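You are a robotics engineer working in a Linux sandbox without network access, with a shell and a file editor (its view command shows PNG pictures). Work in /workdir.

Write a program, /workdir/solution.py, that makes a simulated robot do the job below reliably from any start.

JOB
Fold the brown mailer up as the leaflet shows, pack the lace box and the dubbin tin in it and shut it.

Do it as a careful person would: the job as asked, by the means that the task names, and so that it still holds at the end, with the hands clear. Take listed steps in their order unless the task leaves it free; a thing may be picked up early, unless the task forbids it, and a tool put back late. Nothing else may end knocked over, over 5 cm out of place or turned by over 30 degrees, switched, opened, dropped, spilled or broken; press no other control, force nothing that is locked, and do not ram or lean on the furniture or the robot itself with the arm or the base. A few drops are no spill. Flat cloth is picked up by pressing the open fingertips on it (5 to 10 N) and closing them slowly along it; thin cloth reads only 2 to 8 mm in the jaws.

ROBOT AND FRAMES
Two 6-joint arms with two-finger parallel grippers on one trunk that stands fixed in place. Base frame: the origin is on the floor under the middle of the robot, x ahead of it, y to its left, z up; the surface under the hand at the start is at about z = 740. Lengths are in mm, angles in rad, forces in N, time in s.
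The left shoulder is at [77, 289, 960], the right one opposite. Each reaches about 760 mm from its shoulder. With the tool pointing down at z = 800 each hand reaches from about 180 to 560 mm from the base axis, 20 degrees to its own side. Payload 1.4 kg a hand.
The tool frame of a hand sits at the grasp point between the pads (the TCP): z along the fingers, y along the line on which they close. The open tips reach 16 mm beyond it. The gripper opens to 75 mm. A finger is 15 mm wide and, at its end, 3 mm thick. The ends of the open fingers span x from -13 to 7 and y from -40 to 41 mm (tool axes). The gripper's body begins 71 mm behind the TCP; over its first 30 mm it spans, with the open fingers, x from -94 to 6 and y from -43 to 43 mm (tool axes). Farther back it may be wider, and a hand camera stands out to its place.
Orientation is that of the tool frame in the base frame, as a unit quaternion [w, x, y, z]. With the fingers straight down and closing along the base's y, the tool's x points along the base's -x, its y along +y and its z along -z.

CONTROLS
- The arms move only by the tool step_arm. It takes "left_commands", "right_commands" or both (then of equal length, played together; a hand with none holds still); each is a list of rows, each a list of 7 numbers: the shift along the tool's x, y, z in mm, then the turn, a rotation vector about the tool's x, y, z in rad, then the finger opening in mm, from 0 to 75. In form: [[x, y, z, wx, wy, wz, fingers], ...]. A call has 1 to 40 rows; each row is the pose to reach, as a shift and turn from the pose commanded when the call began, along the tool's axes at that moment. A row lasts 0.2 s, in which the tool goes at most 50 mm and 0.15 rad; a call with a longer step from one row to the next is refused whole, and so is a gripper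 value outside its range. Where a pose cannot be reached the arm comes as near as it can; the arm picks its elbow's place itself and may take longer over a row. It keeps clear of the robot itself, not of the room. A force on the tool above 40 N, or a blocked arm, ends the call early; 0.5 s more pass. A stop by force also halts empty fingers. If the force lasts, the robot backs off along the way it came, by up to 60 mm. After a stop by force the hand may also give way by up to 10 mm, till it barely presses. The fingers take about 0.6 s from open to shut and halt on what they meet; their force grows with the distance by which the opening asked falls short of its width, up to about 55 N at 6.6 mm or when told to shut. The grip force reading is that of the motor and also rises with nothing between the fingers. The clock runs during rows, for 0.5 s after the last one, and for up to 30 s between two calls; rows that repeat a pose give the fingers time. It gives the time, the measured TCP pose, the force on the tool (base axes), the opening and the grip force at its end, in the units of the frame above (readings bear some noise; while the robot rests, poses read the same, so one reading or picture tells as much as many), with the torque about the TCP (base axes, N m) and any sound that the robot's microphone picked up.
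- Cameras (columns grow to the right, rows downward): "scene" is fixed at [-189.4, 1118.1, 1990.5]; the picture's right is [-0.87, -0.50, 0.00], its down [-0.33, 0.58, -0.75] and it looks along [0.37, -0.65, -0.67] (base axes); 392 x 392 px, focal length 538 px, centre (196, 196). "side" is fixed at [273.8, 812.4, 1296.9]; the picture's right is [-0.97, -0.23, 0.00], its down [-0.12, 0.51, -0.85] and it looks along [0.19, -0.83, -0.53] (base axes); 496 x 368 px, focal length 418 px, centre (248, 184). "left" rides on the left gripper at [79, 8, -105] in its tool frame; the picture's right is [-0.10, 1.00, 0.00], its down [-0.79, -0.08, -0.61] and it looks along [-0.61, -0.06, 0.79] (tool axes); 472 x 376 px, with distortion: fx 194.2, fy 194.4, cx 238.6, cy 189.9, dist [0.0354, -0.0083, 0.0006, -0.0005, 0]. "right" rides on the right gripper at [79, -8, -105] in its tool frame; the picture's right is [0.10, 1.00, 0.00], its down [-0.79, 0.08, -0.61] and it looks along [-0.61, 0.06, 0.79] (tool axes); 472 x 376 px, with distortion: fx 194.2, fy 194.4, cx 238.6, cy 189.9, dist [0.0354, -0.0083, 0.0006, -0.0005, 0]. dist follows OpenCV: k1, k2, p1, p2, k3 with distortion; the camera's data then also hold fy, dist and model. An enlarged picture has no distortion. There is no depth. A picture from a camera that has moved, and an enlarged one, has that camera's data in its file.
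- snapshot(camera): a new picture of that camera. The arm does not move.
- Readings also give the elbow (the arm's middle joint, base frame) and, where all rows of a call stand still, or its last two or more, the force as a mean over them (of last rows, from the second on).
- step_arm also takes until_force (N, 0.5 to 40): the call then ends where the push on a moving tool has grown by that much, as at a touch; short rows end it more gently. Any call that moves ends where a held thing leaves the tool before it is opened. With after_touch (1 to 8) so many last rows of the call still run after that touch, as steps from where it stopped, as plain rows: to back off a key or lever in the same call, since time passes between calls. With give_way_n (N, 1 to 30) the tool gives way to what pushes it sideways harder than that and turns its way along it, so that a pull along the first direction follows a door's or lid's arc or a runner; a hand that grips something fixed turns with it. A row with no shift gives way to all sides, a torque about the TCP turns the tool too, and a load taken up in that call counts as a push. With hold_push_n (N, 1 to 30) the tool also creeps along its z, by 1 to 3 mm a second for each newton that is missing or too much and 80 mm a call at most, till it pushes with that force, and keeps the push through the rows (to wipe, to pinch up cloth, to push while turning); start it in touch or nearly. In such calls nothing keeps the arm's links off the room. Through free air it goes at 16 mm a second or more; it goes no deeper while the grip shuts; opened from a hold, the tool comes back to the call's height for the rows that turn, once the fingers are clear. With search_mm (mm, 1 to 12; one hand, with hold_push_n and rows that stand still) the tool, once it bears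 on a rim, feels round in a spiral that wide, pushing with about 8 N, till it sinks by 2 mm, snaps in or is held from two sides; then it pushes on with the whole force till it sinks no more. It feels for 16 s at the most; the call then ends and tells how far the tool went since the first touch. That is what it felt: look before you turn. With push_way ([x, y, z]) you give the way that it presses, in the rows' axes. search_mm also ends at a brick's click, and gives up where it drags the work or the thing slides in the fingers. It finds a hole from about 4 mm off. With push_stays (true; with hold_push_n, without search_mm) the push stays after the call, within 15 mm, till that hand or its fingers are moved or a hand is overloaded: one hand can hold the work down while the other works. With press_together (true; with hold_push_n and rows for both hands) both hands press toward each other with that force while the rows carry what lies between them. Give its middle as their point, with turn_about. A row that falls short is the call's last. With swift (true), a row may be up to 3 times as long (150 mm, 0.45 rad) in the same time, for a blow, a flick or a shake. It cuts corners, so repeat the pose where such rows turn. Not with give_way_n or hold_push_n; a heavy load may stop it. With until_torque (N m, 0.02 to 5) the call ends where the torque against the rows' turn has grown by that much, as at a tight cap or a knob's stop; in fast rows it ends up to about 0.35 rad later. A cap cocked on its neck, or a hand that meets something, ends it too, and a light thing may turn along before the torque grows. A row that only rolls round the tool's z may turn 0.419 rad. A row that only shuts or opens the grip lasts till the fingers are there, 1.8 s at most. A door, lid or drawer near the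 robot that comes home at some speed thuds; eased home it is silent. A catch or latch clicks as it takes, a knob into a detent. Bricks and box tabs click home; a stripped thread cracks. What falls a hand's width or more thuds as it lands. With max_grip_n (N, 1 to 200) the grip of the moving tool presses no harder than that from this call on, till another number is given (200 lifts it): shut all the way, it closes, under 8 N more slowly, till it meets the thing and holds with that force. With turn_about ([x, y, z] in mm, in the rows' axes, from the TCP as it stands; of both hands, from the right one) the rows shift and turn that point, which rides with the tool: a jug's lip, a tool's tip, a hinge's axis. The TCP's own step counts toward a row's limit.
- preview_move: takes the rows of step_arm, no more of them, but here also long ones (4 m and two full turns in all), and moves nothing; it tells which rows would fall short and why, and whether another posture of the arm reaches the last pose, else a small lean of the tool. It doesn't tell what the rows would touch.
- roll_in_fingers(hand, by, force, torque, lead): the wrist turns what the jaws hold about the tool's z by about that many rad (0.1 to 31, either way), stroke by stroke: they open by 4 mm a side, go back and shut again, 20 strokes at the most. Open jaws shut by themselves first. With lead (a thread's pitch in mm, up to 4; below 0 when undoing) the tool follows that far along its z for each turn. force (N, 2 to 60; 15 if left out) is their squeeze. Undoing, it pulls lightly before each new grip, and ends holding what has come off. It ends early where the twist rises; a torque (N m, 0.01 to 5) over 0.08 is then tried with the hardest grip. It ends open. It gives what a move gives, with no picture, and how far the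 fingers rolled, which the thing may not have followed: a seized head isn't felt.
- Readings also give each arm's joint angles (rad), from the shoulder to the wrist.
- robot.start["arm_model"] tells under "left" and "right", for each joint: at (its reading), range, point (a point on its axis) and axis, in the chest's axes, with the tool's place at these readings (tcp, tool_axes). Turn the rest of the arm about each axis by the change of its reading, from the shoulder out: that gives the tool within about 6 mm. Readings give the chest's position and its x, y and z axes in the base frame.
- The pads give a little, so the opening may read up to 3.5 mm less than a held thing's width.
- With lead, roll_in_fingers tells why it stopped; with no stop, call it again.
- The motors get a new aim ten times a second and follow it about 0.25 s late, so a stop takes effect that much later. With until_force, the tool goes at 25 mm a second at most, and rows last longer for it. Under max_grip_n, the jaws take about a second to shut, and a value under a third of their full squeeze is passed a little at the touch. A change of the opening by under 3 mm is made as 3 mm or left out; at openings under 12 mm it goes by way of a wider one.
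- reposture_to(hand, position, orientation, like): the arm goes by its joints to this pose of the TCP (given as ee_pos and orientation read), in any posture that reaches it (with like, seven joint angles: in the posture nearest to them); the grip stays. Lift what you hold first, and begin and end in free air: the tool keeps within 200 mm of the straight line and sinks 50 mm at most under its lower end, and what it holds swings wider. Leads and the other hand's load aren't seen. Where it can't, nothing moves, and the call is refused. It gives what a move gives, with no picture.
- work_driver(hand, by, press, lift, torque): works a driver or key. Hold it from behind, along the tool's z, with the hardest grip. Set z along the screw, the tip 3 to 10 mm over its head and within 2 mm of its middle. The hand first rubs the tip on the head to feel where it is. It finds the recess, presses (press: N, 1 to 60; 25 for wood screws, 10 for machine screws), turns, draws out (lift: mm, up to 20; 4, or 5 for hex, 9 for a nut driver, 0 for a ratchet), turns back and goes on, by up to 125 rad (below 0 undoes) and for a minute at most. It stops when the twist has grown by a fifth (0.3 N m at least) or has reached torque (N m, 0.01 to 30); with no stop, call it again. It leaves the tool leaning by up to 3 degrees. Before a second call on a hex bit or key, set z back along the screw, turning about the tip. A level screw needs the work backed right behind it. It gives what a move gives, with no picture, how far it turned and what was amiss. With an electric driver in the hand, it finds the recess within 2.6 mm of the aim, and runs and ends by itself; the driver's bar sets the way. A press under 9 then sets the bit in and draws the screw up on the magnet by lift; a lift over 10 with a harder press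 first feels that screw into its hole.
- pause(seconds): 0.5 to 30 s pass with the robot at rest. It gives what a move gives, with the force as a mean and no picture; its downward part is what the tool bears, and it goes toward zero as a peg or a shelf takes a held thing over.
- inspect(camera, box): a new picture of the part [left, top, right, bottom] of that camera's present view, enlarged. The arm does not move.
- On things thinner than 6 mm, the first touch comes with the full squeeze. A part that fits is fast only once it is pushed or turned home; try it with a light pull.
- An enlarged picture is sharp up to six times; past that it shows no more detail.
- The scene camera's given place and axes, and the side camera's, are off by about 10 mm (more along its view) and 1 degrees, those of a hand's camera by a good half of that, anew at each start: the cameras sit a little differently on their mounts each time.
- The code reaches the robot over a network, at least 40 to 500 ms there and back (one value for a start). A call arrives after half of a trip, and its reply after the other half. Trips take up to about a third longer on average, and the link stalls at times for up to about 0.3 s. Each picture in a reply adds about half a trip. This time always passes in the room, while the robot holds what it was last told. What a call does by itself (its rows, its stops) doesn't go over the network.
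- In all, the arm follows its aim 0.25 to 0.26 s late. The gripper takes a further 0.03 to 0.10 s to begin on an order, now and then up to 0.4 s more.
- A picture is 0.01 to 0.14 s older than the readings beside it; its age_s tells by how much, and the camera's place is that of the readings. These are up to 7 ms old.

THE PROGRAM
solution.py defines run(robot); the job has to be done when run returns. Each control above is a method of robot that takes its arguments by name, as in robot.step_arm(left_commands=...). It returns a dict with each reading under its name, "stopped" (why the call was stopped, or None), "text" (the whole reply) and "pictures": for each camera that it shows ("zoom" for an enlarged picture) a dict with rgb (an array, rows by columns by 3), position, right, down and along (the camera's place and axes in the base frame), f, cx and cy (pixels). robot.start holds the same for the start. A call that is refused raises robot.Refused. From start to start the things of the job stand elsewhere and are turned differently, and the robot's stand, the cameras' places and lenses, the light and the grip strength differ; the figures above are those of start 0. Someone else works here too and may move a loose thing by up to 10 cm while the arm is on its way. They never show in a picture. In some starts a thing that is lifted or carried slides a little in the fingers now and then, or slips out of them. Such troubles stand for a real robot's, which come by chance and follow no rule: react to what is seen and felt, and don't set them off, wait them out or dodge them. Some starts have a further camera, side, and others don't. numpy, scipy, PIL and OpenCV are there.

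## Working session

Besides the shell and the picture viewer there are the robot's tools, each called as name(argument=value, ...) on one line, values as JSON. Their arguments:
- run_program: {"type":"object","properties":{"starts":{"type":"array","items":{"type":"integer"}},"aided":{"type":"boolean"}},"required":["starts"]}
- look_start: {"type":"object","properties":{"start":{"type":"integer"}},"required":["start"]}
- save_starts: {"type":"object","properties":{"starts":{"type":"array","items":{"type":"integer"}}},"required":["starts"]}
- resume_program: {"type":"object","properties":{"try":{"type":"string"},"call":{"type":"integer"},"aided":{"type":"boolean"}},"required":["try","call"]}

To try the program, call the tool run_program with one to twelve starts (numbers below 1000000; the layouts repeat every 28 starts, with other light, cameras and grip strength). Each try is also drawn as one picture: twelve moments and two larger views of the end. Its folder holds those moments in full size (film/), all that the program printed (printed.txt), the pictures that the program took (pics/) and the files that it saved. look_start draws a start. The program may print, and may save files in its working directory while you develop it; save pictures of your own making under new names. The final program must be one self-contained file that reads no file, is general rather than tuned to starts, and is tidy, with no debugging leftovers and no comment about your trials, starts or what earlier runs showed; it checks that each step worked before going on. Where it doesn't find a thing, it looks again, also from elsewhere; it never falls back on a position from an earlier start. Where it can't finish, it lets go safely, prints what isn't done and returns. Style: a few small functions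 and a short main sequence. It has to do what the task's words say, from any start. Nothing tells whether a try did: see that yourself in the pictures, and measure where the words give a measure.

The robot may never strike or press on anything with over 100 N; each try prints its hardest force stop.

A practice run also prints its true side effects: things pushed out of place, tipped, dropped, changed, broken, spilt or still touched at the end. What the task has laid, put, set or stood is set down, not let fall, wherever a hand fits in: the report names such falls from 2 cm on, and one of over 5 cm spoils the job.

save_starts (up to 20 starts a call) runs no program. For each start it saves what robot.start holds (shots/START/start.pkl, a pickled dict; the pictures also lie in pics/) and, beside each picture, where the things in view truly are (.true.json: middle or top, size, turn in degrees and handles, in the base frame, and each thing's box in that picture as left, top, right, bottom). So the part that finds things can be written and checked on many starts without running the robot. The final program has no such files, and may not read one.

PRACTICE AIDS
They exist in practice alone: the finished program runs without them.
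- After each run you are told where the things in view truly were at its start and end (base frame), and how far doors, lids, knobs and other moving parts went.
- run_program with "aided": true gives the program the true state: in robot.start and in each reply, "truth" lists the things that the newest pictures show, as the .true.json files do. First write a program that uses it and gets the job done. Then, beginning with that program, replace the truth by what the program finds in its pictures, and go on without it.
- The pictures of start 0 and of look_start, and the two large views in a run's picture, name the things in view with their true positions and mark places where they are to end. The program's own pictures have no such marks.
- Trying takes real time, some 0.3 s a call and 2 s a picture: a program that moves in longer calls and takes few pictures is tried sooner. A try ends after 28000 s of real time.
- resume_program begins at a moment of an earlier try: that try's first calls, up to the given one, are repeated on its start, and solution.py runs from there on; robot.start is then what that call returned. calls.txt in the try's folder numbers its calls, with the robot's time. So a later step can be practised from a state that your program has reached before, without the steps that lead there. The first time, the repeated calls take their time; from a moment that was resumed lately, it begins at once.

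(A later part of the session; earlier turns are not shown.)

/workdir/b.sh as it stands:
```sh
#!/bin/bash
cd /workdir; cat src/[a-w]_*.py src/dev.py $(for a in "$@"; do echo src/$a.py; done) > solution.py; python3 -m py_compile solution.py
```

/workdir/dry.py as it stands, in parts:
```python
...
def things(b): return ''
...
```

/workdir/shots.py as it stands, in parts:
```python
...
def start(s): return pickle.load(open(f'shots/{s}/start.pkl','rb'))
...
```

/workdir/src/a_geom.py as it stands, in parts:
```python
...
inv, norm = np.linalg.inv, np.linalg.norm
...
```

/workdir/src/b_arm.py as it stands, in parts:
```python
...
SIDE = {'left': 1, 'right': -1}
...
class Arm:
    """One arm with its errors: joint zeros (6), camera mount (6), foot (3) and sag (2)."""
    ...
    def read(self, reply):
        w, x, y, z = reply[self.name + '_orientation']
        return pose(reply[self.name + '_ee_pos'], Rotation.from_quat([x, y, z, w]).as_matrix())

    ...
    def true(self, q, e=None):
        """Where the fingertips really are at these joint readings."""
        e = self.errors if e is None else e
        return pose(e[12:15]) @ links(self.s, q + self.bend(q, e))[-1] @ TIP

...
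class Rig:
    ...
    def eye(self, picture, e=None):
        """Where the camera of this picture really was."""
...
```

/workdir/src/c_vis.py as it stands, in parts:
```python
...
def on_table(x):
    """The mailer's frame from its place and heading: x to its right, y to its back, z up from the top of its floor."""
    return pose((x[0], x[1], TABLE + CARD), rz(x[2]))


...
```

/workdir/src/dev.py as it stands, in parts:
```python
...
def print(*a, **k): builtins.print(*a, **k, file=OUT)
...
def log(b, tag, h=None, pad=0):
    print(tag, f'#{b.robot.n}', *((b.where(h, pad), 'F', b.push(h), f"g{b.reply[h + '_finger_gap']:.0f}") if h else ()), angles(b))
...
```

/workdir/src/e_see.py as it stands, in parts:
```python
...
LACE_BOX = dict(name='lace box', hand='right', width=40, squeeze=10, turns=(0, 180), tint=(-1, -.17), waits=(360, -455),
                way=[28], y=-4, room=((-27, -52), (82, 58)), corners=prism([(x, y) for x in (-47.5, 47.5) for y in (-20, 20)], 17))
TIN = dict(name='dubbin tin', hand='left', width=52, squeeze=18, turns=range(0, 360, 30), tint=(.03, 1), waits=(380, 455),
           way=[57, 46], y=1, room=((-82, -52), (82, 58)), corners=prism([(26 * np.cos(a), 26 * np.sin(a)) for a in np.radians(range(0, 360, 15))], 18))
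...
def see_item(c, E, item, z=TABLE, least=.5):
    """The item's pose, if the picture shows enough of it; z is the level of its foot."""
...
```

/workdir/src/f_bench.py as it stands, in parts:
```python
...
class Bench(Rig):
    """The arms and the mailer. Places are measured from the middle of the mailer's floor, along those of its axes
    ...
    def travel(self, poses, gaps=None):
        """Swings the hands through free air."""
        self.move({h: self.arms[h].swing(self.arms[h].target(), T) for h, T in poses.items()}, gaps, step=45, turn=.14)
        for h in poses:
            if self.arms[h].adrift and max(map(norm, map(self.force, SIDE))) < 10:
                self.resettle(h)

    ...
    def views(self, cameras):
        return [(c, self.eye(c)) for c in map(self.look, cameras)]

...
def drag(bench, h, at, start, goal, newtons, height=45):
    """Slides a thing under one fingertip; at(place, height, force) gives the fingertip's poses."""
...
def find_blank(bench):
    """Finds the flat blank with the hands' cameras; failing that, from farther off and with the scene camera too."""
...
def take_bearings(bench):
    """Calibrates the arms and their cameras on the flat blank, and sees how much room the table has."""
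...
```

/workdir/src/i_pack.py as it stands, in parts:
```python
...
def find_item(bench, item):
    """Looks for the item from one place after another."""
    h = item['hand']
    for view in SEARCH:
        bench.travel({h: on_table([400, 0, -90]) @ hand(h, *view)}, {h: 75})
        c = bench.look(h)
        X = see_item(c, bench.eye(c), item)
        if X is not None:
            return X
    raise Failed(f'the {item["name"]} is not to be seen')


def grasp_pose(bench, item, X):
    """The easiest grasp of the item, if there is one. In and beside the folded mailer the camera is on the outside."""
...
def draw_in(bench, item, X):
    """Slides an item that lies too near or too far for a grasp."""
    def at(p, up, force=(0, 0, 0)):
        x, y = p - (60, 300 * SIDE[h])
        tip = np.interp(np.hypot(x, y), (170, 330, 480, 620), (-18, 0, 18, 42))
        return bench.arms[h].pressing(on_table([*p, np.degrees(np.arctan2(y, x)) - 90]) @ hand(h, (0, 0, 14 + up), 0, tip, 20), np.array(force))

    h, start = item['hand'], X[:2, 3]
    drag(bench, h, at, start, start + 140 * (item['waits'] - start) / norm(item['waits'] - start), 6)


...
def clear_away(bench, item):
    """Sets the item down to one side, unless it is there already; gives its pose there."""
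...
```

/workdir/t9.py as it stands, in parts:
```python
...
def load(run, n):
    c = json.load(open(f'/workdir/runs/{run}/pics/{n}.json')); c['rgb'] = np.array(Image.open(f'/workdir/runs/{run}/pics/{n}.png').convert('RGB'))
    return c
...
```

```bash
cd /workdir && cut -c1-170 runs/084_start112/out.txt; ls runs/084_start112/pics; cat mont.py
```

```text
up20 43 [ 638.9 -253.1  778.3] [ 639.9 -254.4  777. ] [-0.3 -0.4  1.1] lac[647.0, -268.0, 748.0],-96.0,t0 inM[184.  264.2   5. ] dub[428.0, 370.0, 749.0],167.0,t0 inM[-41
up6 45 [ 638.8 -252.8  764.2] [ 639.9 -254.4  763. ] [0.2 0.3 0.6] lac[647.0, -268.0, 748.0],-96.0,t0 inM[184.  264.2   5. ] dub[428.0, 370.0, 749.0],167.0,t0 inM[-417.3 
k0.1 47 [ 637.6 -252.7  757.6] [ 638.6 -254.4  755.6] [-3.2  0.3  2. ] lac[649.0, -268.0, 748.0],-96.0,t0 inM[183.7 266.2   5. ] dub[428.0, 370.0, 749.0],167.0,t0 inM[-41
k0.5 49 [ 640.9 -251.6  760.6] [ 633.1 -254.6  750.1] [-2.2  0.4  6.4] lac[649.0, -268.0, 748.0],-96.0,t0 inM[183.7 266.2   5. ] dub[428.0, 370.0, 749.0],167.0,t0 inM[-41
k1 51 [ 640.5 -251.9  759.9] [ 626.1 -254.9  743.3] [-3.9 -0.1  9.7] lac[649.0, -268.0, 748.0],-96.0,t0 inM[183.7 266.2   5. ] dub[428.0, 370.0, 749.0],167.0,t0 inM[-417.
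p[ 639.8 -254.4] 53 [ 642.7 -253.5  761.4] [ 618.7 -259.5  739.2] [-1.4  1.4 12.8] lac[649.0, -268.0, 748.0],-96.0,t0 inM[183.7 266.2   5. ] dub[428.0, 370.0, 749.0],167.
p[ 632.2 -259.8] 55 [ 639.6 -254.   761. ] [ 611.4 -264.7  740. ] [0.9 3.  9.1] lac[647.0, -268.0, 751.0],-96.0,t9 inM[184.  264.2   8. ] dub[428.0, 370.0, 749.0],167.0,t
p[ 624.6 -265.3] 57 [ 614.9 -262.2  747.6] [ 604.2 -269.9  740.8] [-0.4 -0.6  1. ] lac[624.0, -268.0, 760.0],-95.0,t88 inM[187.2 241.4  17. ] dub[428.0, 370.0, 749.0],167
p[ 617.  -270.7] 59 [ 603.9 -269.8  744.2] [ 597.  -275.2  741.6] [ 3.5  1.1 -0.5] lac[623.0, -268.0, 760.0],-95.0,t90 inM[187.4 240.4  17. ] dub[428.0, 370.0, 749.0],167
p[ 609.5 -276.2] 61 [ 595.2 -276.7  743.9] [ 589.8 -280.4  742.4] [ 3.   0.6 -1. ] lac[623.0, -268.0, 760.0],-95.0,t90 inM[187.4 240.4  17. ] dub[428.0, 370.0, 749.0],167
p[ 601.9 -281.6] 63 [ 589.1 -281.9  743.8] [ 582.6 -285.6  743.2] [1.6 1.4 0.3] lac[623.0, -268.0, 760.0],-95.0,t90 inM[187.4 240.4  17. ] dub[428.0, 370.0, 749.0],167.0,
END lac[623.0, -268.0, 760.0],-95.0,t90 inM[187.4 240.4  17. ] dub[428.0, 370.0, 749.0],167.0,t0 inM[-417.3  -41.5    6. ]
055_right.json
055_right.png
058_right.json
058_right.png
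060_right.json
060_right.png
062_right.json
062_right.png
064_right.json
064_right.png
067_right.json
067_right.png
069_right.json
069_right.png
071_right.json
071_right.png
073_right.json
073_right.png
076_right.json
076_right.png
078_right.json
078_right.png
import sys,pickle,numpy as np,cv2
def load(i): return pickle.load(open(f'/workdir/shots/{i}/start.pkl','rb'))
if __name__=='__main__':
    cam=sys.argv[1]; ids=[int(a) for a in sys.argv[4:]]; sc=float(sys.argv[2]); nc=int(sys.argv[3])
    ims=[]
    for i in ids:
        p=load(i)['pictures']
        if cam not in p: continue
        im=cv2.resize(p[cam]['rgb'][:,:,::-1],None,fx=sc,fy=sc,interpolation=cv2.INTER_CUBIC)
        cv2.putText(im,str(i),(5,20),0,0.7,(0,255,255),2); ims.append(im)
    H=max(i.shape[0] for i in ims); W=max(i.shape[1] for i in ims)
    nr=(len(ims)+nc-1)//nc
    out=np.zeros((nr*H,nc*W,3),np.uint8)
    for k,im in enumerate(ims): out[k//nc*H:k//nc*H+im.shape[0],k%nc*W:k%nc*W+im.shape[1]]=im
    cv2.imwrite('/workdir/v/m.png',out)
```

```bash
cd /workdir && python3 - <<'E'
import cv2,glob,numpy as np
fs=sorted(glob.glob('runs/084_start112/pics/*_right.png'))[:9]
ims=[cv2.resize(cv2.imread(f)[110:270,150:330],None,fx=2,fy=2,interpolation=cv2.INTER_CUBIC) for f in fs]
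cv2.imwrite('v/m.png',np.vstack([np.hstack(ims[k:k+3]) for k in (0,3,6)]))
E
```

```text
(no output)
```

View /workdir/v/m.png

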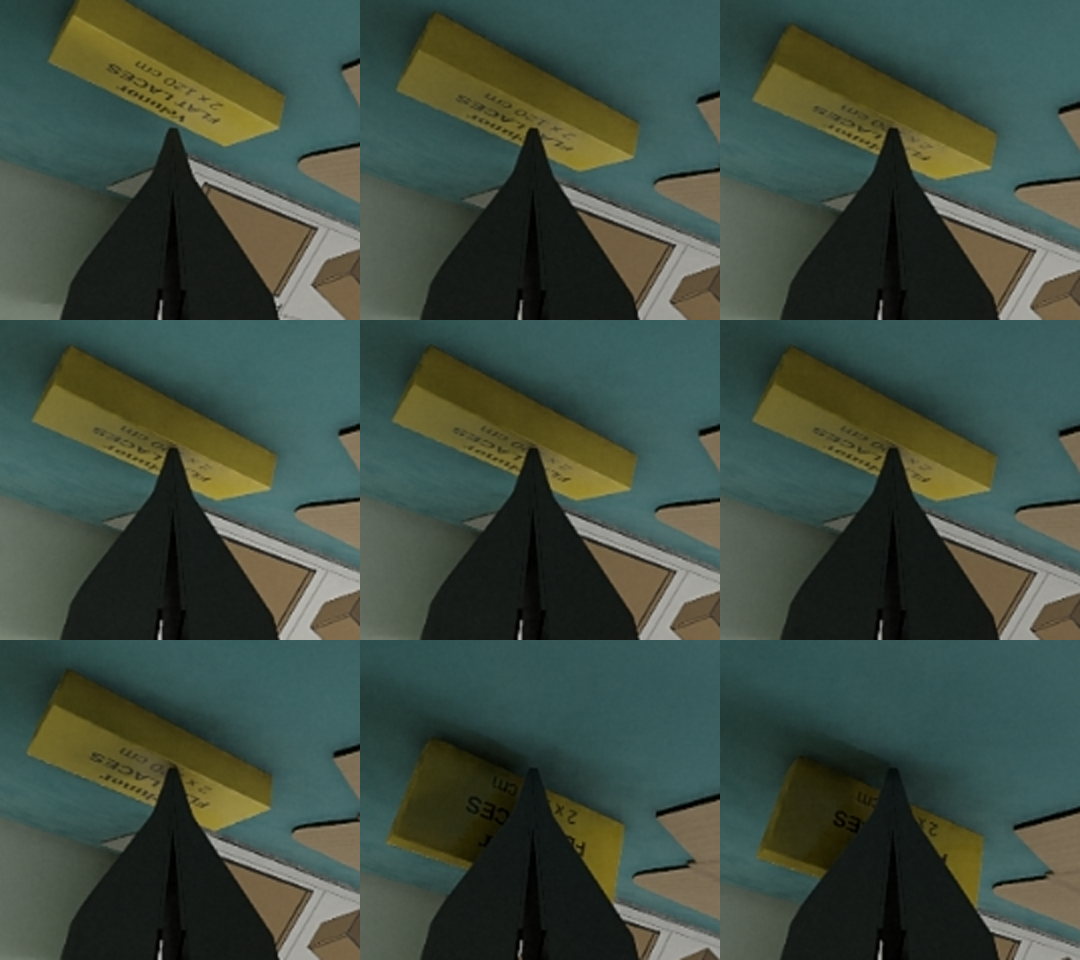

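```bash
cd /workdir && python3 - <<'E'
import re
s=open('src/i_pack.py').read()
s=s.replace('''    """Slides an item that lies too near or too far for a grasp."""''','''    """Slides an item that lies too near or too far for a grasp; the fingertip presses behind its middle, lest it tip over."""''')
s=s.replace('''    h, start = item['hand'], X[:2, 3]
    drag(bench, h, at, start, start + 140 * (item['waits'] - start) / norm(item['waits'] - start), 6)
''','''    h = item['hand']
    bench.travel({h: at(X[:2, 3], 60)}, {h: 75})
    closer = see_item(*bench.views((h,))[0], item)
    middle = (X if closer is None else closer)[:2, 3]
    way = (item['waits'] - middle) / norm(item['waits'] - middle)
    log(bench, f'draw {X[:2, 3]} {middle} {closer is None} ' + things(bench))  #dev
    drag(bench, h, at, middle - 14 * way, middle + 126 * way, 6)
''')
open('src/i_pack.py','w').write(s)
E
cat > src/x_clear.py <<'E'
def main(robot, G):
    b = G['rig'] = Bench(robot)
    find_blank(b); take_bearings(b)
    for item in (LACE_BOX, TIN):
        clear_away(b, item)
    print('END', robot.n, round(b.reply['time']), things(b))
E
./b.sh x_clear
cat > t.py <<'E'
exec(open('kit.py').read())
import json, os
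class B: pass
for i in sorted(int(v) for v in os.listdir('shots')):
    st=pickle.load(open(f'shots/{i}/start.pkl','rb')); T={}
    for f in glob.glob(f'shots/{i}/**/*.true.json',recursive=True):
        j=json.load(open(f)); j=j['things'] if isinstance(j,dict) and 'things' in j else j
        for t in j: T[t['name']]=t
    b=B(); b.arms={h:Arm(h,st) for h in SIDE}; b.M=np.eye(4); b.angles={}
    o=[]
    for it in (LACE_BOX,TIN):
        t=T.get(it['name'])
        if not t: o.append('?'); continue
        c=t.get('centre') or t.get('middle'); X=on_table([*c[:2],t.get('yaw',0)])
        o.append(f"{c[:2]} {t.get('yaw')} {'DRAW' if grasp_pose(b,it,X) is None else ''}")
    print(i,o)
E
python3 t.py
```

```text
0 ['[647.0, -268.0] -96.0 DRAW', '[428.0, 370.0] 167.0 ']
1 ['[363.0, -327.0] -73.0 ', '[442.0, 393.0] 23.0 ']
2 ['[356.0, -232.0] -14.0 ', '[345.0, 272.0] -42.0 ']
3 ['[410.0, -202.0] -34.0 ', '[405.0, 451.0] 77.0 ']
4 ['[472.0, -184.0] -105.0 ', '[340.0, 409.0] -47.0 ']
5 ['[510.0, -162.0] -46.0 ', '[516.0, 395.0] 150.0 ']
6 ['[443.0, -226.0] -121.0 ', '[463.0, 590.0] 93.0 ']
7 ['[360.0, -422.0] -114.0 ', '[326.0, 346.0] 160.0 ']
8 ['[238.0, -240.0] -26.0 ', '[268.0, 479.0] -75.0 ']
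9 ['[351.0, -239.0] 70.0 ', '[528.0, 380.0] 169.0 ']
10 ['[373.0, -262.0] 90.0 ', '[449.0, 437.0] -158.0 ']
11 ['[475.0, -301.0] -83.0 ', '[478.0, 407.0] 147.0 ']
12 ['[338.0, -212.0] 77.0 ', '[279.0, 384.0] -114.0 ']
13 ['[450.0, -204.0] 176.0 ', '[441.0, 453.0] -129.0 ']
14 ['[367.0, -225.0] -137.0 ', '[390.0, 407.0] -96.0 ']
15 ['[547.0, -247.0] -143.0 DRAW', '[493.0, 399.0] -5.0 ']
16 ['[196.0, -397.0] 70.0 DRAW', '[419.0, 413.0] -59.0 ']
17 ['[424.0, -321.0] -128.0 ', '[582.0, 330.0] 136.0 ']
18 ['[435.0, -204.0] 51.0 ', '[317.0, 392.0] -66.0 ']
19 ['[405.0, -188.0] 175.0 ', '[395.0, 449.0] -101.0 ']
20 ['[379.0, -369.0] 46.0 ', '[540.0, 377.0] -180.0 ']
21 ['[620.0, -231.0] 42.0 DRAW', '[350.0, 535.0] -81.0 ']
22 ['[291.0, -228.0] -125.0 ', '[401.0, 434.0] 137.0 ']
23 ['[492.0, -250.0] 163.0 ', '[461.0, 512.0] -73.0 ']
24 ['[663.0, -252.0] -107.0 DRAW', '[417.0, 391.0] 25.0 ']
25 ['[377.0, -214.0] 41.0 ', '[567.0, 534.0] 24.0 DRAW']
26 ['[343.0, -178.0] -90.0 ', '[571.0, 560.0] 59.0 DRAW']
27 ['[264.0, -181.0] -121.0 ', '[347.0, 457.0] 129.0 ']
```

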